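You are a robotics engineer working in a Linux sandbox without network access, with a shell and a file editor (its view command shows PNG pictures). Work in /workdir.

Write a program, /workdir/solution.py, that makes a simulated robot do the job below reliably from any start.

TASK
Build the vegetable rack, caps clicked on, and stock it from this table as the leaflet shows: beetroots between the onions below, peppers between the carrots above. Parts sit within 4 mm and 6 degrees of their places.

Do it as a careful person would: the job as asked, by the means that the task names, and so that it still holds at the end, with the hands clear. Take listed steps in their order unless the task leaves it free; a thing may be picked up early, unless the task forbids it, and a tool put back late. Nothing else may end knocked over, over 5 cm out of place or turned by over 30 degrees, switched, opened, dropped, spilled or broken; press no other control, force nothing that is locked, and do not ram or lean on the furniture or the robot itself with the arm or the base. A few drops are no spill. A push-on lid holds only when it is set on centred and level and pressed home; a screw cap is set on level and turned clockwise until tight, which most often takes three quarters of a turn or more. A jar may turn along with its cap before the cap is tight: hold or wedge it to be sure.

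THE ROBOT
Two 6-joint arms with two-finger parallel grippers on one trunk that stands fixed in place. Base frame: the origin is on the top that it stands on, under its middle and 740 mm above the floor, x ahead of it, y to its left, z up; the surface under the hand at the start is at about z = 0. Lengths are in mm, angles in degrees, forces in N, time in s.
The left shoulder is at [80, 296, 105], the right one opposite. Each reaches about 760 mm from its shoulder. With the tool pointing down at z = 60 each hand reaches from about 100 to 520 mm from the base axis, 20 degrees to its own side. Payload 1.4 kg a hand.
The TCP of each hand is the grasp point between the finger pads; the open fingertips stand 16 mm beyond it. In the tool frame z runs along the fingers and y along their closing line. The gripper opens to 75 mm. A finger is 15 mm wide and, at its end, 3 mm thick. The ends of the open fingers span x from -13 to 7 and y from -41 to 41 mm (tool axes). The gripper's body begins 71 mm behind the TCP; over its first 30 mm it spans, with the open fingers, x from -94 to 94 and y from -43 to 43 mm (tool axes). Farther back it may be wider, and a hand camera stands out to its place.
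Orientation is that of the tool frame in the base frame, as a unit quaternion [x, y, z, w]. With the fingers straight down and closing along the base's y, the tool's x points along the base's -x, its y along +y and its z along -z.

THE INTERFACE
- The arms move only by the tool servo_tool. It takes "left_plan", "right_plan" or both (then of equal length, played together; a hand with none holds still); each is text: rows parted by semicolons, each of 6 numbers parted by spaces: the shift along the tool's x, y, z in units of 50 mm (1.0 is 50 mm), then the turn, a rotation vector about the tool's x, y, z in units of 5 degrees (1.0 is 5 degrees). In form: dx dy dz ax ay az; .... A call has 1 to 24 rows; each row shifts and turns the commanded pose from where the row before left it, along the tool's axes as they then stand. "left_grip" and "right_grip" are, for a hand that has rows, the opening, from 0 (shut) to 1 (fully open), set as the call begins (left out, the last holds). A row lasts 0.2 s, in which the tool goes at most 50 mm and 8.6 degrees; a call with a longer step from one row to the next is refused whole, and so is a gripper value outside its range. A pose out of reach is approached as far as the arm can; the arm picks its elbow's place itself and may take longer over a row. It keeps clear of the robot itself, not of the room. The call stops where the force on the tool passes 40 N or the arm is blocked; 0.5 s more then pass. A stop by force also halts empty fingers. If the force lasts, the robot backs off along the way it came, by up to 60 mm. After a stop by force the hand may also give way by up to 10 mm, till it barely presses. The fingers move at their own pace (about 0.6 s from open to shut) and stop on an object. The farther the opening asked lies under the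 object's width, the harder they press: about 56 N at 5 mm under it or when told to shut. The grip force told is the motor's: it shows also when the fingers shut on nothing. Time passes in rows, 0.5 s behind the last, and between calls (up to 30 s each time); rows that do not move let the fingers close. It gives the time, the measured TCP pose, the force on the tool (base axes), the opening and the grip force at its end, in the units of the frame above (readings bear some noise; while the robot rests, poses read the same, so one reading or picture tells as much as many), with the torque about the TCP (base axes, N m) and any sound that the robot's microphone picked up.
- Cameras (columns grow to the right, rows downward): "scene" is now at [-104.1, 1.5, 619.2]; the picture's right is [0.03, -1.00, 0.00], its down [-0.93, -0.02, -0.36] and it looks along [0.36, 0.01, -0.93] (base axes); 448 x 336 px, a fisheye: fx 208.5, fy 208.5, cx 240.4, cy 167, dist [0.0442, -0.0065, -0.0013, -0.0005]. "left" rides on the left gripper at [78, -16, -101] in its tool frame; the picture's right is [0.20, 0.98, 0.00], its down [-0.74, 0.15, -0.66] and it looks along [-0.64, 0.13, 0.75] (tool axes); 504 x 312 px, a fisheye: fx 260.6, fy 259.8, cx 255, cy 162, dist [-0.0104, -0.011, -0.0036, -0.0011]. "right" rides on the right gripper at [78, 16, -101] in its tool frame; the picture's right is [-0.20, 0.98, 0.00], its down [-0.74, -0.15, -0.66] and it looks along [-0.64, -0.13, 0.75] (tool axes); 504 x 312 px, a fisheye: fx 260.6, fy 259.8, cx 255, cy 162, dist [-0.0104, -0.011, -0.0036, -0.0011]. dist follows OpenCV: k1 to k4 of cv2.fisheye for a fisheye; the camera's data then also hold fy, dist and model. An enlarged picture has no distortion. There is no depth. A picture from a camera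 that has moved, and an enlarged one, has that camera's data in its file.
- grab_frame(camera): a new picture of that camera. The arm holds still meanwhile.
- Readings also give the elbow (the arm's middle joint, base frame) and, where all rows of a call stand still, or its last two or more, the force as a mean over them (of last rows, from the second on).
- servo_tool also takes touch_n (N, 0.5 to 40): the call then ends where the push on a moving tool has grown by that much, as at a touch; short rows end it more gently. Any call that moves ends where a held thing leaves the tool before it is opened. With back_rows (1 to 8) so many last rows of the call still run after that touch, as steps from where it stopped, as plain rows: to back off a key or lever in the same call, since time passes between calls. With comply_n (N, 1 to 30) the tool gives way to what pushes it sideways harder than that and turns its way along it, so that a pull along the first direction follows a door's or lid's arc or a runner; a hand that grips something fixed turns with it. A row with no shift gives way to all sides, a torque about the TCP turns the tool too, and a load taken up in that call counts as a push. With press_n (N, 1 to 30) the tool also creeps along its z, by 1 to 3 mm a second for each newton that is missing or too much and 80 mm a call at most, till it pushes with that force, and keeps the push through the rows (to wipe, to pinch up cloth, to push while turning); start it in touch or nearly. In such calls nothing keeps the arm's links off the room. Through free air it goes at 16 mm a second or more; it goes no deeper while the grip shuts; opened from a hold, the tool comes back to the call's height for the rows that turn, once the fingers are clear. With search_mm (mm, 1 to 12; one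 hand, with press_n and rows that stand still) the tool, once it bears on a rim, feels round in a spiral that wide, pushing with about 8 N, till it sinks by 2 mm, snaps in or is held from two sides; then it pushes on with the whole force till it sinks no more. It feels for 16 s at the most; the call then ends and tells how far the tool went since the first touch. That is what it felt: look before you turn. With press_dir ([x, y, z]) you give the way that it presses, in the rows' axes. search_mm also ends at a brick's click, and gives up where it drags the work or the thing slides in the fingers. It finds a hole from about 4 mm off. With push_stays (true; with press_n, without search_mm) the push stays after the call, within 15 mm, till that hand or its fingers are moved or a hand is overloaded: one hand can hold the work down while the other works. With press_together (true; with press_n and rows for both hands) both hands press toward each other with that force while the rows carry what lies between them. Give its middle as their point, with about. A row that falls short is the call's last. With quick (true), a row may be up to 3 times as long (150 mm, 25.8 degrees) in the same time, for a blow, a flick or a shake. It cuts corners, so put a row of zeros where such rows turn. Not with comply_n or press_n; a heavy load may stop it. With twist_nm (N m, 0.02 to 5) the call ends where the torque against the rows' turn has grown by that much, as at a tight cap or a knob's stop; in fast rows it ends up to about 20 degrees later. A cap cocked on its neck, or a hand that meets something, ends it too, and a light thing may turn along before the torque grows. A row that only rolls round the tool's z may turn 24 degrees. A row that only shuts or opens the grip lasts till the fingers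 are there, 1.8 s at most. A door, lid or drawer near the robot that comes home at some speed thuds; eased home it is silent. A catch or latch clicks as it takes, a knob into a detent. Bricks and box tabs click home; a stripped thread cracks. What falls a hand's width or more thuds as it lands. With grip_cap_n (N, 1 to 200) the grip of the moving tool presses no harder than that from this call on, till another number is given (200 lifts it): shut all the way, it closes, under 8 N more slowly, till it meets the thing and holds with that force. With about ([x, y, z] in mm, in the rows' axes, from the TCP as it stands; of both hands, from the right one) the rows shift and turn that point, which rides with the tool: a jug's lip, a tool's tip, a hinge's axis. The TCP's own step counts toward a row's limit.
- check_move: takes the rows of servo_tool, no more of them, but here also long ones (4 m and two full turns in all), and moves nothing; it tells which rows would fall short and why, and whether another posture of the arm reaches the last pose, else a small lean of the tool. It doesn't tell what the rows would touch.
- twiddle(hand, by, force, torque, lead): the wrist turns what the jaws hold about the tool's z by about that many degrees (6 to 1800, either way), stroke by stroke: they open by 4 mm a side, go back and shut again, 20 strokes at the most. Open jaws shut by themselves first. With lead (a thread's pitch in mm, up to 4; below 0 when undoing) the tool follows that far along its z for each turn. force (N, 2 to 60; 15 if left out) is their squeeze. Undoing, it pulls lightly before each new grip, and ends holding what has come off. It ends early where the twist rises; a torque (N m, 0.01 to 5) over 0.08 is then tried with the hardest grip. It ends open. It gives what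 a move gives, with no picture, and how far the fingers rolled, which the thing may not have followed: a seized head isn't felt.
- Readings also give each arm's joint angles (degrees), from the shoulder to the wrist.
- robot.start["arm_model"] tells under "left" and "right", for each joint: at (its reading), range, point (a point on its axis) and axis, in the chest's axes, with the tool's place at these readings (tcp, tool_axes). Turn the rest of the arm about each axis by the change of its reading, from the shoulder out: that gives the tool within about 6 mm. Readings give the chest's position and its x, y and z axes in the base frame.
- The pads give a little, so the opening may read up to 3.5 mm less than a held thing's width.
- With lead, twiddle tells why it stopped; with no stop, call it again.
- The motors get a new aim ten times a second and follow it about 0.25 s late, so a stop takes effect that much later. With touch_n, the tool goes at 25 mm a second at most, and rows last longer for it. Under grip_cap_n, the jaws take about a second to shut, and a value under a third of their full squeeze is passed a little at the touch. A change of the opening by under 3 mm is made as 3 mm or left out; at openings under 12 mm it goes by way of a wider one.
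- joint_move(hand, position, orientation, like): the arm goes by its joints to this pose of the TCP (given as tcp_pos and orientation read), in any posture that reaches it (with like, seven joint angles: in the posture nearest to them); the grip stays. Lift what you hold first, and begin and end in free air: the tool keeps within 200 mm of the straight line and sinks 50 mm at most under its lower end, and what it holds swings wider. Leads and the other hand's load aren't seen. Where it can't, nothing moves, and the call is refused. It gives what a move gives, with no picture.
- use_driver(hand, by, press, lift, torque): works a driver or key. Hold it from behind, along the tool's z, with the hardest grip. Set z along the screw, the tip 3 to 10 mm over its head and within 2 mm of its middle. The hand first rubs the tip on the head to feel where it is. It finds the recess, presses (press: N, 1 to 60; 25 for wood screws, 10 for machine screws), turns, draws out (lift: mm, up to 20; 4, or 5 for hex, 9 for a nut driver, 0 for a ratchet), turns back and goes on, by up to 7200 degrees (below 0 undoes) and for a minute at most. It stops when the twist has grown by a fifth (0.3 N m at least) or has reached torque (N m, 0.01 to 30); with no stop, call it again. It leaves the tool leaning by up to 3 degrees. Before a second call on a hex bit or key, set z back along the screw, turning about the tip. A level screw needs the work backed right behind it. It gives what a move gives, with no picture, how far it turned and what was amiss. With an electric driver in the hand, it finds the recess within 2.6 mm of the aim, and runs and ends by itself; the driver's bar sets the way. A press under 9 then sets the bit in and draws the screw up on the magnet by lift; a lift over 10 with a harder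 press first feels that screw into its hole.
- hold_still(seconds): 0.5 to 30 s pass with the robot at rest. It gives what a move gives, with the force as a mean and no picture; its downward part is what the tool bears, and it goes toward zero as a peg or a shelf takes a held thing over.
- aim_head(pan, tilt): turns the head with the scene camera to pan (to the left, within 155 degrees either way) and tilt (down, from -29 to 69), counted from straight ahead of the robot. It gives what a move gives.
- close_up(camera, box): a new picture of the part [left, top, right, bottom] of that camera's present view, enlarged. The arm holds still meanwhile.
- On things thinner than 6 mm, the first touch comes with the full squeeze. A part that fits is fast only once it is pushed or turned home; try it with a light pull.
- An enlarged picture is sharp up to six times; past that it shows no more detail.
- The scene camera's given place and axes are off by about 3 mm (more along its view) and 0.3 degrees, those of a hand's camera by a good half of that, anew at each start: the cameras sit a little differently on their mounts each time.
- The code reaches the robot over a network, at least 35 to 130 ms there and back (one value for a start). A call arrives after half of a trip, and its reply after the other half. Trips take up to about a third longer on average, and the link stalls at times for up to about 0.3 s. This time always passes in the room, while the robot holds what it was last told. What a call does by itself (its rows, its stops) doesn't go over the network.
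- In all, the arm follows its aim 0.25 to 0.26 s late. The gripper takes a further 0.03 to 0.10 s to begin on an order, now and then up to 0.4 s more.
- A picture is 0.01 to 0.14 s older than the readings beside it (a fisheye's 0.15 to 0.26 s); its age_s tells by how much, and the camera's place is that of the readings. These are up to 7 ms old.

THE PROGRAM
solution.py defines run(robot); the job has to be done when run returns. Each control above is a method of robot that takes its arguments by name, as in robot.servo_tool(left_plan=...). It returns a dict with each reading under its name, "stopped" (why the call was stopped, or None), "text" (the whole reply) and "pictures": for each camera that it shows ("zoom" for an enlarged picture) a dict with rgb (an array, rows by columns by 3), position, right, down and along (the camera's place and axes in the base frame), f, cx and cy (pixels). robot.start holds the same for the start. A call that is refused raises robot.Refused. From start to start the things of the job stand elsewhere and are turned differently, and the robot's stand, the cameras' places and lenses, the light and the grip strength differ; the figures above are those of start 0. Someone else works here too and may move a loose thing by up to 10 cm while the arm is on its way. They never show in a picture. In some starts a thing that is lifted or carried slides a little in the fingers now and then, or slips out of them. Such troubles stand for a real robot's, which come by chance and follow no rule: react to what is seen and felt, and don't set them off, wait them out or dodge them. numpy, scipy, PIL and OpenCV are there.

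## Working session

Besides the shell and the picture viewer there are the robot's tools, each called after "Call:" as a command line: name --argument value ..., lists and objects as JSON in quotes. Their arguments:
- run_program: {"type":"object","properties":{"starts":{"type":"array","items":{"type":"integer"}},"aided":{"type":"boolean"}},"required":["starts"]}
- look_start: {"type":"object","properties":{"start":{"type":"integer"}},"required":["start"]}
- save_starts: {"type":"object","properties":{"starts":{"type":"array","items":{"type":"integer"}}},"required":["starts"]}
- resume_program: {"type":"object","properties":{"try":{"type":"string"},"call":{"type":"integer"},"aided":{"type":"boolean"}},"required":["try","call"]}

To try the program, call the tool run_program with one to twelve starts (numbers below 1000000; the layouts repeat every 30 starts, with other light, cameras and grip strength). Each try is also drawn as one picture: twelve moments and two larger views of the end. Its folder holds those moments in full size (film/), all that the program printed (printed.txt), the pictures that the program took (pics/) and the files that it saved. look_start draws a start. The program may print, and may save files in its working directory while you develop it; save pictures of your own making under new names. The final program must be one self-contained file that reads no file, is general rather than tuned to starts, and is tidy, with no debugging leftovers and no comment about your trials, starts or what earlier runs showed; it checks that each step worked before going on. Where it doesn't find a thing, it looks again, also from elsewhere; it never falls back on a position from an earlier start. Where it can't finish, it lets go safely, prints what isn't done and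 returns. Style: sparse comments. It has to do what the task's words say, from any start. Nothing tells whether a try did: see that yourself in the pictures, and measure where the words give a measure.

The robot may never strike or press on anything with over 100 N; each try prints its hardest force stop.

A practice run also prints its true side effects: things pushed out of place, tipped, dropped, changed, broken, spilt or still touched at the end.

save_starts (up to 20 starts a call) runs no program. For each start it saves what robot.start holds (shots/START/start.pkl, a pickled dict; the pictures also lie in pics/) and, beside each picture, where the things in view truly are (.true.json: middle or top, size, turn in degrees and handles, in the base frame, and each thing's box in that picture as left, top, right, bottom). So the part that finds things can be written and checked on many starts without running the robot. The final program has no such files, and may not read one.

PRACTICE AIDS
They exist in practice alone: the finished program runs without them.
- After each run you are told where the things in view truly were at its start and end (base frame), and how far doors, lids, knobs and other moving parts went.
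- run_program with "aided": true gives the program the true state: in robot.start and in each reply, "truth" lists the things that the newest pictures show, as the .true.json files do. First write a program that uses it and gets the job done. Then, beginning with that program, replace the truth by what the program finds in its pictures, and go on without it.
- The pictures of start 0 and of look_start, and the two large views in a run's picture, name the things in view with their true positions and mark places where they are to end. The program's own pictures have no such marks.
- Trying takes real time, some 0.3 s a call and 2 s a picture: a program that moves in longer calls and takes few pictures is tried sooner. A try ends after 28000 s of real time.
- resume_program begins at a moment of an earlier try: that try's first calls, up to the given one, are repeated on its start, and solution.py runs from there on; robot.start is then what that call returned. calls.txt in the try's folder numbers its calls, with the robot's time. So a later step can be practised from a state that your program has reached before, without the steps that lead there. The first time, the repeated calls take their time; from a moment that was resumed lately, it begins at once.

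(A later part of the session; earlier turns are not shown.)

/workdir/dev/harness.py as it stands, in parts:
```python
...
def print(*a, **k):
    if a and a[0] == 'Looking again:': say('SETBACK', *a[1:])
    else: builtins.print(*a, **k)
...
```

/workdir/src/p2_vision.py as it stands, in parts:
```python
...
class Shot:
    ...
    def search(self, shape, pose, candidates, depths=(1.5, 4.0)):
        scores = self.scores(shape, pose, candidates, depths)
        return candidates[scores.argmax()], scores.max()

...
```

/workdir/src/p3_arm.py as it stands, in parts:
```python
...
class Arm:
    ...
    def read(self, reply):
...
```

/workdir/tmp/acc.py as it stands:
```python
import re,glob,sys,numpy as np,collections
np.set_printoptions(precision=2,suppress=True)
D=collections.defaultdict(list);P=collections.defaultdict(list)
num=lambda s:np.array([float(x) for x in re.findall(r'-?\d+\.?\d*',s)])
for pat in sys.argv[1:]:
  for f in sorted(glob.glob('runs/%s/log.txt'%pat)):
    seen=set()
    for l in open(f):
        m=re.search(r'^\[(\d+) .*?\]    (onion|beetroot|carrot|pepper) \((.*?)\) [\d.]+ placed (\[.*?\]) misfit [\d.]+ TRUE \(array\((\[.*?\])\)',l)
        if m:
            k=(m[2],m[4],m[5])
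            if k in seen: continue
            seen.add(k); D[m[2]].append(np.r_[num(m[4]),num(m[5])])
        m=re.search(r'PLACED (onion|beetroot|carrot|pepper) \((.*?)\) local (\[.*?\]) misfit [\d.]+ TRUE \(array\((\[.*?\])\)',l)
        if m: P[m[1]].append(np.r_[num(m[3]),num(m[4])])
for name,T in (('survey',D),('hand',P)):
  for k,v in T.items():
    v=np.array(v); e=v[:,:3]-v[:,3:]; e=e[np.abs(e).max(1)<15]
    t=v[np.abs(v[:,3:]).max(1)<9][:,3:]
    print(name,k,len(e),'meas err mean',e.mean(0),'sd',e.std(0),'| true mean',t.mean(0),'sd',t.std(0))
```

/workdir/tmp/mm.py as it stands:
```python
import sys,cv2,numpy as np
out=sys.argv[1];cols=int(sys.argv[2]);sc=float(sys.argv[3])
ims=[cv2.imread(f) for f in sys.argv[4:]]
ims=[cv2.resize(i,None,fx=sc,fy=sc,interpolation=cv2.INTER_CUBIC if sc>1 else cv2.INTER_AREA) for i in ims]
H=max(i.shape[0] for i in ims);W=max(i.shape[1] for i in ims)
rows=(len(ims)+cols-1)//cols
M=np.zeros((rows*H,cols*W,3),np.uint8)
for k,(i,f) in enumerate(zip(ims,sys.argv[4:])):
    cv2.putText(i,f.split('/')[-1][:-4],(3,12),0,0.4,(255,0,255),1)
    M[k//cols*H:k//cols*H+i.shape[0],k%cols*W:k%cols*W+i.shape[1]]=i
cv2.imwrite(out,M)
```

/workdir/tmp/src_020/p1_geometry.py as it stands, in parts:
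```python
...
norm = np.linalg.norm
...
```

Call:
run_program --starts '[91,95,96,103,104,106,107,109,110,112,113,114]' --aided true

```text
start 91: the program ran to its end; ended at 858 s after 622 calls; force stops 0; side effects: none; picture: runs/025_start91/film.png
truly, at the start (base frame, mm): green basket middle [232.0, 51.0, 31.0], turned -98.0 degrees; yellow basket middle [306.0, 304.0, 31.0], turned 1.0 degrees; rack post middle [168.0, 438.0, 101.0], turned -91.0 degrees; rack post middle [228.0, 437.0, 101.0], turned -91.0 degrees; rack post middle [288.0, 437.0, 101.0], turned -91.0 degrees; rack post middle [348.0, 436.0, 101.0], turned -91.0 degrees; red onion middle [189.0, -201.0, 29.0], turned -91.0 degrees; red onion middle [290.0, -277.0, 29.0], turned 69.0 degrees; red onion middle [282.0, -361.0, 29.0], turned 109.0 degrees; red onion middle [380.0, -286.0, 29.0], turned -171.0 degrees; beetroot middle [187.0, -279.0, 27.0], turned -52.0 degrees; beetroot middle [390.0, -202.0, 27.0], turned 148.0 degrees; green pepper middle [182.0, -365.0, 42.0], turned -12.0 degrees; green pepper middle [290.0, -199.0, 42.0], turned 28.0 degrees; carrot middle [392.0, 63.0, 14.0], turned -74.0 degrees; carrot middle [477.0, 54.0, 14.0], turned 96.0 degrees
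truly, at the end (base frame, mm): green basket middle [232.0, 51.0, 31.0], turned -98.0 degrees; yellow basket middle [306.0, 304.0, 31.0], turned 1.0 degrees; rack post middle [201.0, 184.0, 107.0], turned -168.0 degrees; rack post middle [263.0, -81.0, 107.0], turned 172.0 degrees; rack post middle [164.0, -67.0, 107.0], turned -178.0 degrees; rack post middle [299.0, 169.0, 107.0], turned -138.0 degrees; red onion middle [208.0, 130.0, 29.0], turned -169.0 degrees; red onion middle [276.0, 120.0, 29.0], turned 152.0 degrees; red onion middle [186.0, -16.0, 29.0], turned 111.0 degrees; red onion middle [255.0, -25.0, 29.0], turned 161.0 degrees; beetroot middle [198.0, 55.0, 27.0], turned -39.0 degrees; beetroot middle [265.0, 47.0, 27.0], turned 30.0 degrees; green pepper middle [332.0, -331.0, 42.0], turned -112.0 degrees; green pepper middle [290.0, -199.0, 42.0], turned 28.0 degrees; carrot middle [515.0, 326.0, 14.0], turned 90.0 degrees; carrot middle [477.0, 54.0, 14.0], turned 96.0 degrees
[514 814s] SETBACK no way to move a yellow
[532 814s] SETBACK no way to move a yellow
[550 814s] SETBACK no way to move a yellow
[568 814s] SETBACK no way to move a yellow
[586 814s] SETBACK no way to move a yellow
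[604 814s] SETBACK no way to move a yellow
Not done: 1 x yellow, 4 x cap, 2 x carrot, 2 x pepper
[622 814s] END real 1948s

start 95: the program ran to its end; ended at 1390 s after 941 calls; force stops 0; side effects: none; picture: runs/025_start95/film.png
truly, at the start (base frame, mm): green basket middle [237.0, 38.0, 31.0], turned -83.0 degrees; yellow basket middle [414.0, 312.0, 31.0], turned -10.0 degrees; rack post middle [224.0, 478.0, 101.0], turned -90.0 degrees; rack post middle [284.0, 478.0, 101.0], turned -90.0 degrees; rack post middle [344.0, 478.0, 101.0], turned -90.0 degrees; rack post middle [404.0, 477.0, 101.0], turned -90.0 degrees; red onion middle [220.0, -228.0, 29.0], turned -84.0 degrees; red onion middle [330.0, -291.0, 29.0], turned 76.0 degrees; red onion middle [332.0, -375.0, 29.0], turned 116.0 degrees; red onion middle [420.0, -290.0, 29.0], turned -164.0 degrees; beetroot middle [228.0, -306.0, 27.0], turned -45.0 degrees; beetroot middle [420.0, -205.0, 27.0], turned 155.0 degrees; green pepper middle [234.0, -392.0, 42.0], turned -5.0 degrees; green pepper middle [320.0, -215.0, 42.0], turned 35.0 degrees; carrot middle [389.0, 37.0, 14.0], turned -101.0 degrees; carrot middle [465.0, 39.0, 14.0], turned 84.0 degrees
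truly, at the end (base frame, mm): green basket middle [237.0, 38.0, 31.0], turned -83.0 degrees; yellow basket middle [237.0, 39.0, 157.0], turned -83.0 degrees; rack post middle [272.0, 170.0, 107.0], turned -172.0 degrees; rack post middle [202.0, -93.0, 107.0], turned 164.0 degrees; rack post middle [173.0, 158.0, 107.0], turned -176.0 degrees; red onion middle [196.0, 108.0, 29.0], turned 132.0 degrees; red onion middle [210.0, -38.0, 29.0], turned 122.0 degrees; beetroot middle [206.0, 36.0, 27.0], turned -121.0 degrees; green pepper middle [232.0, 83.0, 168.0], turned 131.0 degrees; green pepper middle [242.0, -3.0, 168.0], turned 71.0 degrees; carrot middle [286.0, 43.0, 144.0], turned -84.0 degrees; carrot middle [187.0, 32.0, 144.0], turned -84.0 degrees; post cap middle [173.0, 159.0, 200.0], turned 40.0 degrees; post cap middle [272.0, 170.0, 200.0], turned -59.0 degrees; post cap middle [301.0, -81.0, 200.0], turned -84.0 degrees; post cap middle [202.0, -93.0, 200.0], turned -139.0 degrees
[82 139s] SETBACK the arm fell short
[941 1386s] END real 2633s

start 96: the program ran to its end; ended at 1310 s after 847 calls; force stops 0; side effects: none; picture: runs/025_start96/film.png
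truly, at the start (base frame, mm): green basket middle [259.0, 55.0, 31.0], turned -94.0 degrees; yellow basket middle [283.0, 299.0, 31.0], turned -2.0 degrees; rack post middle [268.0, 447.0, 101.0], turned -87.0 degrees; rack post middle [328.0, 450.0, 101.0], turned -87.0 degrees; rack post middle [388.0, 453.0, 101.0], turned -87.0 degrees; rack post middle [448.0, 456.0, 101.0], turned -87.0 degrees; red onion middle [219.0, -194.0, 29.0], turned -84.0 degrees; red onion middle [330.0, -256.0, 29.0], turned 76.0 degrees; red onion middle [333.0, -341.0, 29.0], turned 116.0 degrees; red onion middle [419.0, -254.0, 29.0], turned -164.0 degrees; beetroot middle [227.0, -272.0, 27.0], turned -45.0 degrees; beetroot middle [419.0, -169.0, 27.0], turned 155.0 degrees; green pepper middle [234.0, -358.0, 42.0], turned -5.0 degrees; green pepper middle [319.0, -180.0, 42.0], turned 35.0 degrees; carrot middle [398.0, 51.0, 14.0], turned -93.0 degrees; carrot middle [479.0, 52.0, 14.0], turned 85.0 degrees
truly, at the end (base frame, mm): green basket middle [259.0, 55.0, 31.0], turned -94.0 degrees; yellow basket middle [260.0, 55.0, 158.0], turned 86.0 degrees; rack post middle [301.0, -75.0, 107.0], turned -178.0 degrees; rack post middle [318.0, 178.0, 107.0], turned -146.0 degrees; rack post middle [201.0, -68.0, 107.0], turned -175.0 degrees; rack post middle [219.0, 185.0, 107.0], turned -146.0 degrees; red onion middle [218.0, -15.0, 29.0], turned -147.0 degrees; red onion middle [231.0, 130.0, 29.0], turned -118.0 degrees; beetroot middle [226.0, 57.0, 27.0], turned 81.0 degrees; green pepper middle [262.0, 100.0, 168.0], turned 142.0 degrees; green pepper middle [256.0, 10.0, 168.0], turned 62.0 degrees; carrot middle [310.0, 53.0, 145.0], turned 86.0 degrees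; carrot middle [207.0, 62.0, 145.0], turned 86.0 degrees; post cap middle [301.0, -75.0, 200.0], turned 154.0 degrees; post cap middle [219.0, 185.0, 200.0], turned 132.0 degrees; post cap middle [201.0, -68.0, 200.0], turned -130.0 degrees
[847 1306s] END real 2474s

start 103: the program ran to its end; ended at 1303 s after 842 calls; force stops 0; side effects: none; picture: runs/025_start103/film.png
truly, at the start (base frame, mm): green basket middle [274.0, -273.0, 31.0], turned -89.0 degrees; yellow basket middle [246.0, 1.0, 31.0], turned 7.0 degrees; rack post middle [277.0, 152.0, 101.0], turned -86.0 degrees; rack post middle [337.0, 156.0, 101.0], turned -86.0 degrees; rack post middle [397.0, 160.0, 101.0], turned -86.0 degrees; rack post middle [457.0, 164.0, 101.0], turned -86.0 degrees; red onion middle [138.0, -510.0, 29.0], turned -88.0 degrees; red onion middle [244.0, -580.0, 29.0], turned 72.0 degrees; red onion middle [240.0, -665.0, 29.0], turned 112.0 degrees; red onion middle [333.0, -585.0, 29.0], turned -168.0 degrees; beetroot middle [140.0, -588.0, 27.0], turned -49.0 degrees; beetroot middle [339.0, -500.0, 27.0], turned 151.0 degrees; green pepper middle [141.0, -675.0, 42.0], turned -9.0 degrees; green pepper middle [239.0, -503.0, 42.0], turned 31.0 degrees; carrot middle [410.0, -255.0, 14.0], turned -94.0 degrees; carrot middle [484.0, -246.0, 14.0], turned 83.0 degrees
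truly, at the end (base frame, mm): green basket middle [274.0, -273.0, 31.0], turned -89.0 degrees; yellow basket middle [274.0, -273.0, 157.0], turned -89.0 degrees; rack post middle [323.0, -146.0, 107.0], turned -119.0 degrees; rack post middle [226.0, -400.0, 107.0], turned -175.0 degrees; rack post middle [326.0, -398.0, 107.0], turned -155.0 degrees; rack post middle [223.0, -147.0, 107.0], turned -149.0 degrees; red onion middle [242.0, -346.0, 29.0], turned 33.0 degrees; red onion middle [307.0, -199.0, 29.0], turned 103.0 degrees; red onion middle [241.0, -202.0, 29.0], turned -57.0 degrees; beetroot middle [239.0, -273.0, 27.0], turned -88.0 degrees; green pepper middle [276.0, -229.0, 168.0], turned 92.0 degrees; green pepper middle [276.0, -317.0, 168.0], turned 72.0 degrees; carrot middle [223.0, -275.0, 144.0], turned 91.0 degrees; carrot middle [327.0, -271.0, 144.0], turned 91.0 degrees; post cap middle [226.0, -400.0, 200.0], turned -180.0 degrees; post cap middle [323.0, -145.0, 200.0], turned -74.0 degrees
[842 1299s] END real 2555s

start 104: the program ran to its end; ended at 1374 s after 892 calls; force stops 0; side effects: none; picture: runs/025_start104/film.png
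truly, at the start (base frame, mm): green basket middle [253.0, -250.0, 31.0], turned -86.0 degrees; yellow basket middle [249.0, 25.0, 31.0], turned -5.0 degrees; rack post middle [318.0, 168.0, 101.0], turned -87.0 degrees; rack post middle [378.0, 171.0, 101.0], turned -87.0 degrees; rack post middle [438.0, 175.0, 101.0], turned -87.0 degrees; rack post middle [497.0, 178.0, 101.0], turned -87.0 degrees; red onion middle [179.0, -540.0, 29.0], turned -72.0 degrees; red onion middle [299.0, -579.0, 29.0], turned 88.0 degrees; red onion middle [319.0, -661.0, 29.0], turned 128.0 degrees; red onion middle [387.0, -560.0, 29.0], turned -152.0 degrees; beetroot middle [202.0, -615.0, 27.0], turned -33.0 degrees; beetroot middle [370.0, -476.0, 27.0], turned 167.0 degrees; green pepper middle [226.0, -698.0, 42.0], turned 7.0 degrees; green pepper middle [274.0, -506.0, 42.0], turned 47.0 degrees; carrot middle [395.0, -239.0, 14.0], turned -93.0 degrees; carrot middle [466.0, -243.0, 14.0], turned 78.0 degrees
truly, at the end (base frame, mm): green basket middle [253.0, -250.0, 31.0], turned -86.0 degrees; yellow basket middle [253.0, -249.0, 157.0], turned -86.0 degrees; rack post middle [212.0, -379.0, 107.0], turned -153.0 degrees; rack post middle [312.0, -372.0, 107.0], turned -152.0 degrees; rack post middle [294.0, -120.0, 107.0], turned -123.0 degrees; rack post middle [194.0, -127.0, 107.0], turned -139.0 degrees; red onion middle [227.0, -324.0, 29.0], turned 52.0 degrees; red onion middle [212.0, -179.0, 29.0], turned 172.0 degrees; red onion middle [281.0, -174.0, 29.0], turned -88.0 degrees; beetroot middle [219.0, -252.0, 27.0], turned -60.0 degrees; beetroot middle [288.0, -246.0, 27.0], turned -159.0 degrees; green pepper middle [256.0, -295.0, 168.0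], turned 94.0 degrees; green pepper middle [250.0, -205.0, 168.0], turned 101.0 degrees; carrot middle [202.0, -253.0, 145.0], turned 94.0 degrees; carrot middle [303.0, -246.0, 145.0], turned 94.0 degrees; post cap middle [312.0, -372.0, 200.0], turned -148.0 degrees
[892 1371s] END real 2578s

start 106: the program ran to its end; ended at 1421 s after 1015 calls; force stops 0; side effects: none; picture: runs/025_start106/film.png
truly, at the start (base frame, mm): green basket middle [257.0, -62.0, 31.0], turned -84.0 degrees; yellow basket middle [380.0, 204.0, 31.0], turned 8.0 degrees; rack post middle [260.0, 373.0, 101.0], turned -96.0 degrees; rack post middle [319.0, 367.0, 101.0], turned -96.0 degrees; rack post middle [379.0, 361.0, 101.0], turned -96.0 degrees; rack post middle [439.0, 355.0, 101.0], turned -96.0 degrees; red onion middle [218.0, -296.0, 29.0], turned -87.0 degrees; red onion middle [325.0, -364.0, 29.0], turned 73.0 degrees; red onion middle [323.0, -448.0, 29.0], turned 113.0 degrees; red onion middle [414.0, -367.0, 29.0], turned -167.0 degrees; beetroot middle [222.0, -374.0, 27.0], turned -48.0 degrees; beetroot middle [418.0, -281.0, 27.0], turned 152.0 degrees; green pepper middle [224.0, -460.0, 42.0], turned -8.0 degrees; green pepper middle [318.0, -287.0, 42.0], turned 32.0 degrees; carrot middle [392.0, -39.0, 14.0], turned -91.0 degrees; carrot middle [471.0, -58.0, 14.0], turned 91.0 degrees
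truly, at the end (base frame, mm): green basket middle [257.0, -62.0, 31.0], turned -84.0 degrees; yellow basket middle [257.0, -62.0, 157.0], turned -84.0 degrees; rack post middle [319.0, -183.0, 107.0], turned 159.0 degrees; rack post middle [220.0, -193.0, 107.0], turned -167.0 degrees; rack post middle [195.0, 59.0, 107.0], turned -151.0 degrees; rack post middle [294.0, 69.0, 107.0], turned -148.0 degrees; red onion middle [231.0, -138.0, 29.0], turned 28.0 degrees; red onion middle [215.0, 7.0, 29.0], turned 170.0 degrees; red onion middle [283.0, 10.0, 29.0], turned -89.0 degrees; beetroot middle [291.0, -58.0, 27.0], turned 19.0 degrees; beetroot middle [224.0, -64.0, 27.0], turned -143.0 degrees; green pepper middle [252.0, -19.0, 168.0], turned 140.0 degrees; green pepper middle [262.0, -105.0, 168.0], turned 77.0 degrees; carrot middle [205.0, -67.0, 145.0], turned 96.0 degrees; carrot middle [308.0, -56.0, 144.0], turned 95.0 degrees; post cap middle [220.0, -193.0, 200.0], turned -167.0 degrees
[1015 1417s] END real 2734s

start 107: the program ran to its end; ended at 1403 s after 900 calls; force stops 0; side effects: none; picture: runs/025_start107/film.png
truly, at the start (base frame, mm): green basket middle [231.0, -46.0, 31.0], turned -88.0 degrees; yellow basket middle [359.0, 203.0, 31.0], turned -1.0 degrees; rack post middle [151.0, 378.0, 101.0], turned -92.0 degrees; rack post middle [211.0, 376.0, 101.0], turned -92.0 degrees; rack post middle [271.0, 374.0, 101.0], turned -92.0 degrees; rack post middle [331.0, 372.0, 101.0], turned -92.0 degrees; red onion middle [241.0, -272.0, 29.0], turned -98.0 degrees; red onion middle [333.0, -359.0, 29.0], turned 62.0 degrees; red onion middle [315.0, -442.0, 29.0], turned 102.0 degrees; red onion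 middle [420.0, -379.0, 29.0], turned -178.0 degrees; beetroot middle [230.0, -349.0, 27.0], turned -59.0 degrees; beetroot middle [440.0, -296.0, 27.0], turned 141.0 degrees; green pepper middle [215.0, -434.0, 42.0], turned -19.0 degrees; green pepper middle [341.0, -282.0, 42.0], turned 21.0 degrees; carrot middle [396.0, -66.0, 14.0], turned -86.0 degrees; carrot middle [479.0, -50.0, 14.0], turned 78.0 degrees
truly, at the end (base frame, mm): green basket middle [150.0, -42.0, 31.0], turned -104.0 degrees; yellow basket middle [150.0, -42.0, 157.0], turned -104.0 degrees; rack post middle [168.0, -177.0, 107.0], turned 168.0 degrees; rack post middle [71.0, -153.0, 107.0], turned 136.0 degrees; red onion middle [100.0, -106.0, 29.0], turned 38.0 degrees; red onion middle [135.0, 37.0, 29.0], turned 128.0 degrees; beetroot middle [117.0, -33.0, 27.0], turned 24.0 degrees; green pepper middle [160.0, 2.0, 168.0], turned 137.0 degrees; green pepper middle [140.0, -86.0, 168.0], turned 66.0 degrees; carrot middle [99.0, -30.0, 144.0], turned 78.0 degrees; carrot middle [197.0, -55.0, 144.0], turned 76.0 degrees; post cap middle [229.0, 69.0, 199.0], turned -61.0 degrees; post cap middle [71.0, -152.0, 199.0], turned -163.0 degrees; post cap middle [132.0, 93.0, 200.0], turned -29.0 degrees; post cap middle [168.0, -176.0, 200.0], turned -110.0 degrees
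[36 52s] SETBACK the green basket is not where it was
[900 1399s] END real 2682s

start 109: the program ran to its end; ended at 1463 s after 998 calls; force stops 0; side effects: none; picture: runs/025_start109/film.png
truly, at the start (base frame, mm): green basket middle [283.0, 43.0, 31.0], turned -91.0 degrees; yellow basket middle [403.0, 287.0, 31.0], turned -2.0 degrees; rack post middle [136.0, 447.0, 101.0], turned -83.0 degrees; rack post middle [196.0, 454.0, 101.0], turned -83.0 degrees; rack post middle [256.0, 461.0, 101.0], turned -83.0 degrees; rack post middle [315.0, 468.0, 101.0], turned -83.0 degrees; red onion middle [199.0, -198.0, 29.0], turned -86.0 degrees; red onion middle [307.0, -265.0, 29.0], turned 74.0 degrees; red onion middle [306.0, -350.0, 29.0], turned 114.0 degrees; red onion middle [397.0, -268.0, 29.0], turned -166.0 degrees; beetroot middle [204.0, -276.0, 27.0], turned -47.0 degrees; beetroot middle [400.0, -182.0, 27.0], turned 153.0 degrees; green pepper middle [207.0, -363.0, 42.0], turned -7.0 degrees; green pepper middle [300.0, -189.0, 42.0], turned 33.0 degrees; carrot middle [411.0, 45.0, 14.0], turned -87.0 degrees; carrot middle [483.0, 43.0, 14.0], turned 92.0 degrees
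truly, at the end (base frame, mm): green basket middle [283.0, 43.0, 31.0], turned -91.0 degrees; yellow basket middle [284.0, 43.0, 157.0], turned -91.0 degrees; rack post middle [330.0, -85.0, 107.0], turned 152.0 degrees; rack post middle [231.0, -82.0, 107.0], turned 179.0 degrees; rack post middle [236.0, 171.0, 107.0], turned -151.0 degrees; rack post middle [336.0, 168.0, 107.0], turned -146.0 degrees; red onion middle [245.0, -29.0, 29.0], turned -148.0 degrees; red onion middle [251.0, 116.0, 29.0], turned -118.0 degrees; beetroot middle [247.0, 44.0, 27.0], turned -108.0 degrees; green pepper middle [284.0, 86.0, 168.0], turned 131.0 degrees; green pepper middle [281.0, -2.0, 168.0], turned 62.0 degrees; carrot middle [234.0, 45.0, 144.0], turned 88.0 degrees; carrot middle [334.0, 41.0, 144.0], turned 89.0 degrees; post cap middle [236.0, 171.0, 200.0], turned -10.0 degrees; post cap middle [231.0, -82.0, 200.0], turned -85.0 degrees; post cap middle [331.0, -85.0, 200.0], turned 15.0 degrees
[695 1031s] SETBACK the fingers missed the cap
[998 1460s] END real 2688s

start 110: the program ran to its end; ended at 1329 s after 892 calls; force stops 0; side effects: none; picture: runs/025_start110/film.png
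truly, at the start (base frame, mm): green basket middle [259.0, 39.0, 31.0], turned -100.0 degrees; yellow basket middle [350.0, 299.0, 31.0], turned -1.0 degrees; rack post middle [184.0, 469.0, 101.0], turned -97.0 degrees; rack post middle [244.0, 461.0, 101.0], turned -97.0 degrees; rack post middle [303.0, 454.0, 101.0], turned -97.0 degrees; rack post middle [363.0, 446.0, 101.0], turned -97.0 degrees; red onion middle [214.0, -201.0, 29.0], turned -93.0 degrees; red onion middle [314.0, -280.0, 29.0], turned 67.0 degrees; red onion middle [303.0, -364.0, 29.0], turned 107.0 degrees; red onion middle [402.0, -293.0, 29.0], turned -173.0 degrees; beetroot middle [210.0, -279.0, 27.0], turned -54.0 degrees; beetroot middle [415.0, -209.0, 27.0], turned 146.0 degrees; green pepper middle [203.0, -365.0, 42.0], turned -14.0 degrees; green pepper middle [316.0, -203.0, 42.0], turned 26.0 degrees; carrot middle [403.0, 34.0, 14.0], turned -96.0 degrees; carrot middle [479.0, 50.0, 14.0], turned 87.0 degrees
truly, at the end (base frame, mm): green basket middle [259.0, 39.0, 31.0], turned -100.0 degrees; yellow basket middle [259.0, 38.0, 157.0], turned -100.0 degrees; rack post middle [287.0, -95.0, 107.0], turned 140.0 degrees; rack post middle [330.0, 155.0, 107.0], turned -162.0 degrees; rack post middle [188.0, -78.0, 107.0], turned 170.0 degrees; rack post middle [231.0, 172.0, 107.0], turned -160.0 degrees; red onion middle [236.0, 117.0, 29.0], turned 157.0 degrees; red onion middle [213.0, -29.0, 29.0], turned -32.0 degrees; beetroot middle [223.0, 44.0, 27.0], turned -143.0 degrees; green pepper middle [265.0, 81.0, 168.0], turned 118.0 degrees; green pepper middle [252.0, -6.0, 168.0], turned 57.0 degrees; carrot middle [209.0, 49.0, 144.0], turned 80.0 degrees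; carrot middle [308.0, 30.0, 144.0], turned 80.0 degrees; post cap middle [188.0, -78.0, 199.0], turned -45.0 degrees; post cap middle [232.0, 172.0, 200.0], turned -61.0 degrees; post cap middle [287.0, -95.0, 200.0], turned -70.0 degrees
[892 1326s] END real 2494s

start 112: the program ran to its end; ended at 1308 s after 874 calls; force stops 0; side effects: none; picture: runs/025_start112/film.png
truly, at the start (base frame, mm): green basket middle [229.0, -49.0, 31.0], turned -101.0 degrees; yellow basket middle [289.0, 211.0, 31.0], turned 175.0 degrees; rack post middle [209.0, 367.0, 101.0], turned -88.0 degrees; rack post middle [268.0, 369.0, 101.0], turned -88.0 degrees; rack post middle [328.0, 372.0, 101.0], turned -88.0 degrees; rack post middle [388.0, 374.0, 101.0], turned -88.0 degrees; red onion middle [195.0, -297.0, 29.0], turned -86.0 degrees; red onion middle [303.0, -364.0, 29.0], turned 74.0 degrees; red onion middle [302.0, -448.0, 29.0], turned 114.0 degrees; red onion middle [393.0, -366.0, 29.0], turned -166.0 degrees; beetroot middle [200.0, -375.0, 27.0], turned -47.0 degrees; beetroot middle [396.0, -280.0, 27.0], turned 153.0 degrees; green pepper middle [203.0, -461.0, 42.0], turned -7.0 degrees; green pepper middle [296.0, -287.0, 42.0], turned 33.0 degrees; carrot middle [375.0, -97.0, 14.0], turned -90.0 degrees; carrot middle [458.0, -60.0, 14.0], turned 75.0 degrees
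truly, at the end (base frame, mm): green basket middle [229.0, -49.0, 31.0], turned -101.0 degrees; yellow basket middle [229.0, -49.0, 157.0], turned -101.0 degrees; rack post middle [254.0, -183.0, 107.0], turned 139.0 degrees; rack post middle [156.0, -164.0, 107.0], turned -161.0 degrees; rack post middle [302.0, 66.0, 107.0], turned -135.0 degrees; rack post middle [204.0, 85.0, 107.0], turned -157.0 degrees; red onion middle [183.0, -115.0, 29.0], turned 11.0 degrees; red onion middle [209.0, 30.0, 29.0], turned 154.0 degrees; beetroot middle [194.0, -44.0, 27.0], turned -128.0 degrees; green pepper middle [222.0, -94.0, 168.0], turned 103.0 degrees; green pepper middle [238.0, -7.0, 168.0], turned 100.0 degrees; carrot middle [180.0, -42.0, 144.0], turned 79.0 degrees; carrot middle [277.0, -60.0, 144.0], turned 80.0 degrees; post cap middle [204.0, 84.0, 200.0], turned -43.0 degrees; post cap middle [254.0, -183.0, 200.0], turned 164.0 degrees; post cap middle [156.0, -164.0, 200.0], turned -64.0 degrees
[874 1305s] END real 2480s

start 113: the program ran to its end; ended at 1359 s after 903 calls; force stops 0; side effects: none; picture: runs/025_start113/film.png
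truly, at the start (base frame, mm): green basket middle [212.0, -5.0, 31.0], turned -173.0 degrees; yellow basket middle [254.0, 198.0, 31.0], turned 0.0 degrees; rack post middle [238.0, 376.0, 101.0], turned -92.0 degrees; rack post middle [298.0, 373.0, 101.0], turned -92.0 degrees; rack post middle [358.0, 371.0, 101.0], turned -92.0 degrees; rack post middle [417.0, 369.0, 101.0], turned -92.0 degrees; red onion middle [201.0, -323.0, 29.0], turned -80.0 degrees; red onion middle [315.0, -378.0, 29.0], turned 80.0 degrees; red onion middle [323.0, -462.0, 29.0], turned 120.0 degrees; red onion middle [405.0, -371.0, 29.0], turned -160.0 degrees; beetroot middle [214.0, -400.0, 27.0], turned -41.0 degrees; beetroot middle [399.0, -286.0, 27.0], turned 159.0 degrees; green pepper middle [226.0, -486.0, 42.0], turned -1.0 degrees; green pepper middle [301.0, -303.0, 42.0], turned 39.0 degrees; carrot middle [406.0, -57.0, 14.0], turned -97.0 degrees; carrot middle [478.0, -66.0, 14.0], turned 85.0 degrees
truly, at the end (base frame, mm): green basket middle [212.0, -5.0, 31.0], turned -173.0 degrees; yellow basket middle [212.0, -5.0, 157.0], turned 7.0 degrees; rack post middle [81.0, 31.0, 107.0], turned 165.0 degrees; rack post middle [343.0, -40.0, 107.0], turned -143.0 degrees; rack post middle [92.0, -69.0, 107.0], turned 157.0 degrees; red onion middle [143.0, -47.0, 29.0], turned 97.0 degrees; red onion middle [288.0, -31.0, 29.0], turned 117.0 degrees; red onion middle [134.0, 21.0, 29.0], turned 94.0 degrees; red onion middle [279.0, 36.0, 29.0], turned -113.0 degrees; beetroot middle [214.0, -39.0, 27.0], turned 15.0 degrees; beetroot middle [208.0, 29.0, 27.0], turned -64.0 degrees; green pepper middle [166.0, -10.0, 168.0], turned 155.0 degrees; green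 pepper middle [256.0, 1.0, 168.0], turned 106.0 degrees; carrot middle [221.0, -52.0, 144.0], turned -173.0 degrees; carrot middle [206.0, 48.0, 145.0], turned -174.0 degrees; post cap middle [344.0, -40.0, 200.0], turned -75.0 degrees
[903 1355s] END real 2615s

start 114: the program ran to its end; ended at 22 s after 15 calls; force stops 0; side effects: none; picture: runs/025_start114/film.png
truly, at the start (base frame, mm): green basket middle [241.0, 77.0, 31.0], turned -95.0 degrees; yellow basket middle [292.0, 351.0, 31.0], turned -3.0 degrees; rack post middle [216.0, 496.0, 101.0], turned -85.0 degrees; rack post middle [275.0, 501.0, 101.0], turned -85.0 degrees; rack post middle [335.0, 507.0, 101.0], turned -85.0 degrees; rack post middle [395.0, 512.0, 101.0], turned -85.0 degrees; red onion middle [216.0, -174.0, 29.0], turned -92.0 degrees; red onion middle [316.0, -251.0, 29.0], turned 68.0 degrees; red onion middle [307.0, -335.0, 29.0], turned 108.0 degrees; red onion middle [405.0, -262.0, 29.0], turned -172.0 degrees; beetroot middle [213.0, -251.0, 27.0], turned -53.0 degrees; beetroot middle [417.0, -177.0, 27.0], turned 147.0 degrees; green pepper middle [207.0, -338.0, 42.0], turned -13.0 degrees; green pepper middle [317.0, -173.0, 42.0], turned 27.0 degrees; carrot middle [378.0, 87.0, 14.0], turned -84.0 degrees; carrot middle [480.0, 94.0, 14.0], turned 94.0 degrees
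truly, at the end (base frame, mm): green basket middle [241.0, 77.0, 31.0], turned -95.0 degrees; yellow basket middle [292.0, 351.0, 31.0], turned -3.0 degrees; rack post middle [216.0, 496.0, 101.0], turned -85.0 degrees; rack post middle [275.0, 501.0, 101.0], turned -85.0 degrees; rack post middle [335.0, 507.0, 101.0], turned -85.0 degrees; rack post middle [395.0, 512.0, 101.0], turned -85.0 degrees; red onion middle [216.0, -174.0, 29.0], turned -92.0 degrees; red onion middle [316.0, -251.0, 29.0], turned 68.0 degrees; red onion middle [307.0, -335.0, 29.0], turned 108.0 degrees; red onion middle [405.0, -262.0, 29.0], turned -172.0 degrees; beetroot middle [213.0, -251.0, 27.0], turned -53.0 degrees; beetroot middle [417.0, -177.0, 27.0], turned 147.0 degrees; green pepper middle [207.0, -338.0, 42.0], turned -13.0 degrees; green pepper middle [317.0, -173.0, 42.0], turned 27.0 degrees; carrot middle [378.0, 87.0, 14.0], turned -84.0 degrees; carrot middle [480.0, 94.0, 14.0], turned 94.0 degrees
[13 19s] SETBACK the holder part is not to be seen
  return apply(self.pose, SHAPES[self.kind].points)
  File "solution.py", line 47, in apply
    return np.asarray(points) @ np.swapaxes(pose[..., :3, :3], -1, -2) + pose[..., None, :3, 3]
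                                            ~~~~^^^^^^^^^^^^^
TypeError: 'NoneType' object is not subscriptable

[15 19s] END real 69s
```

```bash
cd /workdir; python3 tmp/acc.py '025*'; cat > tmp/endm.py <<'EOF'
import re,glob,sys,numpy as np
num=lambda s:np.array([float(x) for x in re.findall(r'-?\d+\.?\d*',s)])
for f in sorted(glob.glob('runs/%s/log.txt'%sys.argv[1])):
    L=open(f).read().split('\n');out={}
    blocks=[i for i,l in enumerate(L) if 'RECOVER' in l]
    for l in L:
        m=re.search(r'\]    (onion|beetroot|carrot|pepper) \((.*?)\) [\d.]+ placed (\[.*?\]) misfit [\d.]+ TRUE \(array\((\[.*?\])\)',l)
        if m and np.abs(num(m[4])).max()<15:
            p=num(m[2])[:3];k=next((k for k in out if k[0]==m[1] and np.linalg.norm(np.array(k[1])-p)<25),(m[1],tuple(p)))
            out[k]=np.linalg.norm(num(m[4]))
    print(f.split('/')[1],' '.join('%s%.1f'%(k[0][0],v) for k,v in out.items()),'mends',sum('MEND' in l for l in L))
EOF
python3 tmp/endm.py '025*'; cat runs/025_start114/log.txt | cut -c1-200 | head -30; ls runs/025_start114/pics
```

```text
survey onion 138 meas err mean [ 0.19 -0.29 -0.  ] sd [0.83 0.91 0.01] | true mean [-0.2   0.05  0.  ] sd [1.2  1.41 0.  ]
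survey beetroot 60 meas err mean [ 0.1  -0.12  0.  ] sd [0.57 0.5  0.  ] | true mean [-0.14  0.13  0.  ] sd [1.15 1.35 0.  ]
survey carrot 63 meas err mean [ 0.35 -0.5  -0.14] sd [0.56 0.66 1.22] | true mean [-0.18  0.71  0.07] sd [0.39 1.42 1.44]
survey pepper 34 meas err mean [ 0.45 -0.27 -0.01] sd [0.65 0.79 0.27] | true mean [ 0.2  -0.06 -0.06] sd [1.52 1.46 0.24]
hand onion 46 meas err mean [ 0.27 -0.33  0.  ] sd [1.13 1.08 0.  ] | true mean [-0.18 -0.    0.  ] sd [1.2  1.37 0.  ]
hand beetroot 25 meas err mean [ 0.16 -0.49  0.  ] sd [0.81 0.7  0.  ] | true mean [-0.09  0.08  0.  ] sd [1.32 1.39 0.  ]
hand carrot 20 meas err mean [ 0.16 -0.4   0.4 ] sd [0.45 0.83 2.36] | true mean [-0.17  0.47  0.  ] sd [0.37 1.64 0.94]
hand pepper 27 meas err mean [ 0.62 -0.02  0.05] sd [0.89 1.24 0.35] | true mean [ 0.23 -0.17 -0.11] sd [1.61 1.51 0.31]
025_start103 o2.6 o0.9 o0.5 o2.3 b3.0 b1.2 c1.5 c3.2 p1.2 p2.8 mends 7
025_start104 o3.1 o1.2 o1.1 o2.0 b1.9 b0.4 c1.1 c1.6 p2.1 p0.1 mends 2
025_start106 o0.6 o0.2 o4.1 o3.6 b0.4 b1.8 c2.5 c1.4 p0.9 p0.9 mends 4
025_start107 o1.6 o0.3 o1.6 o1.6 b0.7 b2.1 c1.8 c2.5 p1.4 p1.4 mends 3
025_start109 o2.3 o2.7 o0.9 o0.9 b1.1 b2.0 c1.1 c1.1 p2.4 p1.3 mends 3
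025_start110 o2.2 o1.1 o1.4 o2.1 b2.6 b1.2 c2.5 c0.7 p0.9 p1.7 mends 2
025_start112 o1.2 o1.5 o1.0 o2.4 b2.2 b2.0 c2.6 c1.8 p1.4 p2.3 mends 3
025_start113 o0.9 o1.3 o2.1 o1.8 b0.3 b2.2 c3.9 c3.5 p0.7 p2.4 mends 13
025_start114  mends 0
025_start91 o2.1 o1.5 o1.1 o2.2 b1.0 b0.8 mends 0
025_start95 o1.4 o1.3 o2.3 o2.3 b3.5 b1.2 c2.2 c1.0 p1.7 p0.5 mends 1
025_start96 o2.0 o3.2 o0.3 o0.8 b0.9 b1.6 c4.7 c1.5 p1.8 p1.8 mends 7
[1 3s]    slide z252 err [-1.2 -0.3 -1.4  0.   0.4 -0.2] F [3.7 0.4 2.5] open 75.0
[4 12s]    slide z259 err [-0.9 -0.5 -0.7 -0.5  0.2 -0.1] F [ 4.9 -1.2  5.7] open 75.0
[7 19s] SNAP 7
[7 19s] RECOVER
[9 19s]    fit green cam448 m0.89 (243.9 77.6 0.3 h84.6 t0.1) moved [ 0.6  0.7  0.3  0.1 -0.1 -0.7] sd [0.5 0.4 0.7 0.2 0.3 0.1]
[10 19s]    fit yellow cam448 m0.94 (297.0 352.6 -1.2 h177.3 t0.5) moved [ 1.1  2.1 -1.2 -0.2 -0.4 -0.3] sd [0.6 0.7 0.9 0.3 0.2 0.1]
[11 19s]    fit holder cam448 m0.42 (308.3 508.0 -0.0 h5.0 t0.0) moved [-0.5  0.3 -0.   0.   0.  -0.1] sd [0.6 0.6 0.1 0.  0.  0.1]
[12 19s]    fit holder cam448 m0.22 (619.3 -237.0 -0.0 h83.2 t0.0) moved [-1.6 -0.8 -0.   0.   0.   0.1] sd [0.7 0.5 0.1 0.  0.  0.2]
[13 19s]    fit holder cam448 m0.04 (515.6 -144.5 -0.0 h20.7 t0.0) moved [ 0.4  1.4 -0.  -0.  -0.  -0.3] sd [0.9 0.6 0.1 0.  0.  0.3]
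[13 19s] SETBACK the holder part is not to be seen
[13 19s] SNAP 13
[13 19s] RECOVER
[15 19s] Traceback (most recent call last):
  File "solution.py", line 2173, in run
    try: main(spy)
         ~~~~^^^^^
  File "solution.py", line 2119, in run
    if not job.work():
           ~~~~~~~~^^
  File "solution.py", line 2093, in work
    self.recover()
    ~~~~~~~~~~~~^^
  File "solution.py", line 2189, in g
    r = f(self, *a, **k)
  File "solution.py", line 1682, in recover
    self.table.survey()
    ~~~~~~~~~~~~~~~~~^^
  File "solution.py", line 1583, in survey
    self.find_baskets()
    ~~~~~~~~~~~~~~~~~^^
000_left.json
000_left.png
000_right.json
000_right.png
000_scene.json
000_scene.png
010_scene.json
010_scene.png
011_zoom.json
011_zoom.png
012_zoom.json
012_zoom.png
013_zoom.json
013_zoom.png
014_zoom.json
014_zoom.png
015_zoom.json
015_zoom.png
016_scene.json
016_scene.png
017_zoom.json
017_zoom.png
```

```bash
cd /workdir; python3 tmp/mm.py tmp/v.png 2 1.3 runs/025_start114/pics/010_scene.png runs/025_start114/pics/013_zoom.png; grep -n "MEND\|TRUE" runs/025_start96/log.txt | grep carrot | cut -c1-200 | tail -22
```

```text
367:[273 456s] PLACED carrot (521.2 330.7 14.0 h-75.4 t90.0) local LOOSE misfit -1.00 TRUE ([521.0, 331.0, 14.0], array([-0.2,  0.3, -0. ]), 91.0, 9)
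884:[698 1098s] PLACED carrot (229.2 57.7 145.4 h-5.5 t90.0) local [  0.2 -21.1   1.1] misfit 5.28 TRUE (array([  0. , -19.7,   2.9]), 87.0, 10)
909:[711 1106s]    carrot (229.1 58.9 145.0 h-32.0 t90.0) 0.63 placed [  0.2 -20.6   1.9] misfit 5.17 TRUE (array([  0. , -19.7,   2.9]), 87.0, 10)
916:[711 1106s] MEND carrot [  0.2 -20.6   1.9] misfit 5.17 0 TRUE (array([  0. , -19.7,   2.9]), 87.0, 10)
956:[759 1190s] PLACED carrot (307.5 53.8 145.6 h84.7 t90.1) local [-0.4  0.1  2.3] misfit 0.59 TRUE (array([ 0. , -0. ,  1.5]), 86.0, 10)
982:[774 1199s]    carrot (205.4 61.8 145.0 h-159.1 t89.9) 0.63 placed [0.5 3.2 3.7] misfit 1.23 TRUE (array([0. , 3.4, 3.3]), 86.0, 10)
983:[774 1199s]    carrot (308.4 51.9 145.4 h12.2 t90.0) 0.95 placed [-0.4 -0.2  0.5] misfit 0.18 TRUE (array([ 0. , -0. ,  1.5]), 86.0, 10)
989:[774 1199s] MEND carrot [0.5 3.2 3.7] misfit 1.23 1 TRUE (array([0. , 3.4, 3.3]), 86.0, 10)
991:[774 1199s] MEND carrot [0.5 3.2 3.7] misfit 1.23 2 TRUE (array([0. , 3.4, 3.3]), 86.0, 10)
993:[774 1199s] MEND carrot [0.5 3.2 3.7] misfit 1.23 3 TRUE (array([0. , 3.4, 3.3]), 86.0, 10)
995:[774 1199s] MEND carrot [0.5 3.2 3.7] misfit 1.23 4 TRUE (array([0. , 3.4, 3.3]), 86.0, 10)
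997:[774 1199s] MEND carrot [0.5 3.2 3.7] misfit 1.23 5 TRUE (array([0. , 3.4, 3.3]), 86.0, 10)
999:[774 1199s] MEND carrot [0.5 3.2 3.7] misfit 1.23 6 TRUE (array([0. , 3.4, 3.3]), 86.0, 10)
1085:[847 1306s]    carrot (205.6 62.2 145.0 h-162.8 t89.9) 0.63 placed [0.5 2.9 4. ] misfit 1.24 TRUE (array([0. , 3.4, 3.3]), 86.0, 10)
1086:[847 1306s]    carrot (308.8 49.0 145.4 h19.6 t90.1) 0.95 placed [-0.4 -0.8 -2.5] misfit 0.67 TRUE (array([ 0. , -0. ,  1.5]), 86.0, 10)
```

View /workdir/tmp/v.png

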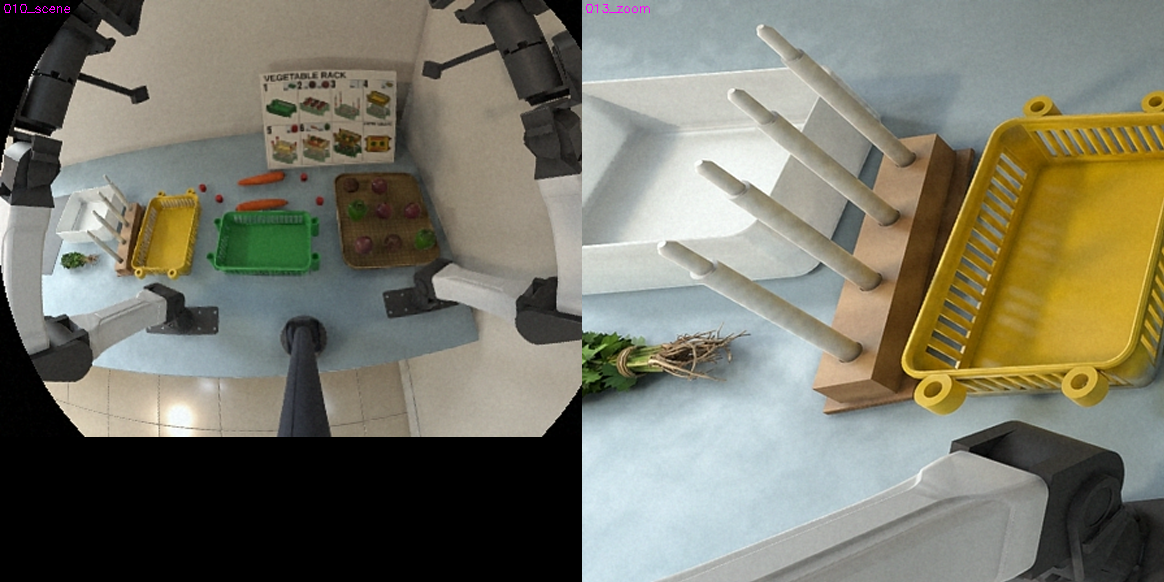

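```bash
cd /workdir; for f in runs/02[45]*/log.txt; do grep -m1 "fit holder" $f | grep -o "m[01]\.[0-9]*"; done | sort | tr '\n' ' '; cat tmp/st.py; cat dev/offline.py | head -60
```

```text
m0.42 m0.52 m0.59 m0.60 m0.67 m0.68 m0.72 m0.73 m0.74 m0.75 m0.75 m0.75 m0.76 m0.77 m0.79 m0.80 m0.81 m0.81 m0.85 m0.86 m0.86 m0.91 import sys,pickle,glob,io,zlib
for f in sorted(glob.glob('/workdir/src/p*.py')): exec(open(f).read())
np.set_printoptions(precision=1,suppress=True,linewidth=200)
class U(pickle.Unpickler):
    def persistent_load(s,i): return None if i in('robot','none') else globals()[i]
def load(run,n):
    S=pickle.load(open(f'/workdir/runs/{run}/states.pkl','rb'));n=max(k for k in S if k<=n)
    j=U(io.BytesIO(zlib.decompress(S[n]))).load()
    j.table.__dict__.setdefault('phantoms',[])
    for a in j.arms: a.__dict__.setdefault('sore',[])
    return j
def short(T): return '(%.1f %.1f %.1f h%.1f t%.1f)' % (*T[:3, 3], heading(T), tilt(T))
def pitch(T): return np.degrees(np.arcsin(-T[2, 2]))
def log(run): return {n:(name,kw,r,aims) for n,name,kw,r,aims in pickle.load(open(f'/workdir/runs/{run}/log.pkl','rb'))}
import json
from PIL import Image
def picture(path):
    p=json.load(open(path[:-4]+'.json'));p['rgb']=np.array(Image.open(path).convert('RGB'));return p
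def overview(run,j,k=0):
    p=picture(sorted(glob.glob(f'/workdir/runs/{run}/pics/*_scene.png'))[k]);pose=camera_pose(p)
    j.table.overview=Shot(p,j.table.correction@pose,j.table.doubt);return j.table.overview
import pickle,json,time,sys,glob
for f in sorted(glob.glob('/workdir/src/p*.py')): exec(open(f).read())
np.set_printoptions(precision=1,suppress=True,linewidth=170)
class R: pass
def pitch(T): return np.degrees(np.arcsin(-T[2, 2]))
def world(s):
    r=R();r.start=pickle.load(open(f'/workdir/shots/{s}/start.pkl','rb'));j=Job(r);T=j.table
    for a in j.arms:a.raw=PARK.copy();a.views=[0]*6
    d={}
    for f in glob.glob(f'/workdir/shots/{s}/pics/000_*.true.json'):
        for t in json.load(open(f))['things']: d[(t['name'],tuple(t['centre']))]=t
    th=list(d.values());g=lambda n:[t for t in th if t['name']==n]
    P=lambda t,z=None:shift(*t['centre'][:2],t['centre'][2] if z is None else z)@turn('z',t['yaw'])
    T.green.pose=P(g('green basket')[0],0);T.yellow.pose=P(g('yellow basket')[0],0)
    p=np.array([t['centre'] for t in g('rack post')]);u=p[np.argmax(p[:,0])]-p[np.argmin(p[:,0])]
    T.holder.pose=shift(*p.mean(0)[:2],0)@turn('z',np.degrees(np.arctan2(u[1],u[0])))
    L=[Thing('post',P(t,6)) for t in g('rack post')]
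    for k,n in (('onion','red onion'),('beetroot','beetroot'),('pepper','green pepper')):L+=[Thing(k,P(t)) for t in g(n)]
    L+=[Thing('carrot',P(t)@turn('y',90)) for t in g('carrot')]
    c=np.mean([t['centre'] for t in g('carrot')],0);rng=np.random.default_rng(s)
    v=np.mean([t.place for t in L if t.kind in('onion','beetroot','pepper')],0)
    T.tray=Thing('tray',shift(v[0]+10,v[1]-10,0))
    for o in ((-35,125),(35,125),(-35,-120),(20,-130)):
        for _ in range(100):
            q=c[:2]+o+rng.normal(size=2)*15
            if q[0]<515 and Space(sum([t.solids() for t in L+[T.green,T.yellow]],[])).gaps(np.array([[[*q,9]]]),[12]).min()>12:break
        L.append(Thing('cap',shift(*q,0)))
    T.parts+=L
    ymin=min(t.place[1] for t in L)
    T.room=[solid(shift(z=-50),(2000,2000,50)),rod((0,0,0),(-170,0,600),55),solid(shift(830),(100,2000,2000)),solid(shift(y=ymin-180),(2000,100,2000)),
      solid(shift(570,c[1]-200,0)@turn('y',30)@shift(20,0,150),(20,230,150)),
      solid(shift(400,T.holder.place[1]+245,40),(280,200,40))]+T.tray.solids()[::-1]
    T.overview=R();T.overview.eye=np.array([-95,0,630.])
    return j
if __name__=='__main__':
  for s in map(int,sys.argv[1:]):
    j=world(s);T=j.table;t0=time.time();out=[];last=None
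    for _ in range(40):
        if not T.open_slots():break
        slots=T.open_slots(T.open_slots()[0].kind)
        try: w=(slots[0].kind=='post' and not j.cleared and j.clearing()) or j.choose(slots)
        except Setback as e:
            out.append('\n  !!'+str(e));t=(T.loose(slots[0].kind) or [None])[0]
            if t is None:break
            t.base,t.local=slots[0],np.eye(4);continue
        k=w.thing.kind;x=''
        if k in WATCHED and w.slot.base:
            up=shift(z=HANDLING[k].drop);h=screening(w.arm,T.overview.eye,(up@w.place.tool)[None],HANDLING[k].loose,apply(up@w.place.pose,WATCHED[k])[None])[0]
            if h>.2:x='h%.1f'%h
        w.thing.base=None;w.thing.pose=w.place.pose;w.thing.rest_on(w.slot if w.slot.base else None)
        if k in FITS and w.slot.base: w.thing.local=np.eye(4)
        if k=='carrot' and w.slot.base: x='s%.0f'%norm(w.thing.local[:3,3]);w.thing.local[:3,3]=0
        out.append(('|'+k[:3]+' ' if k!=last else '')+('' if w.slot.base else '*')+f'{w.arm.name[0]}{w.cost:.0f}p{pitch(w.pick.tool):.0f}{x}');last=k
    print(s,'%.0fs'%(time.time()-t0),T.green.place[:2],' '.join(out),flush=True)
```

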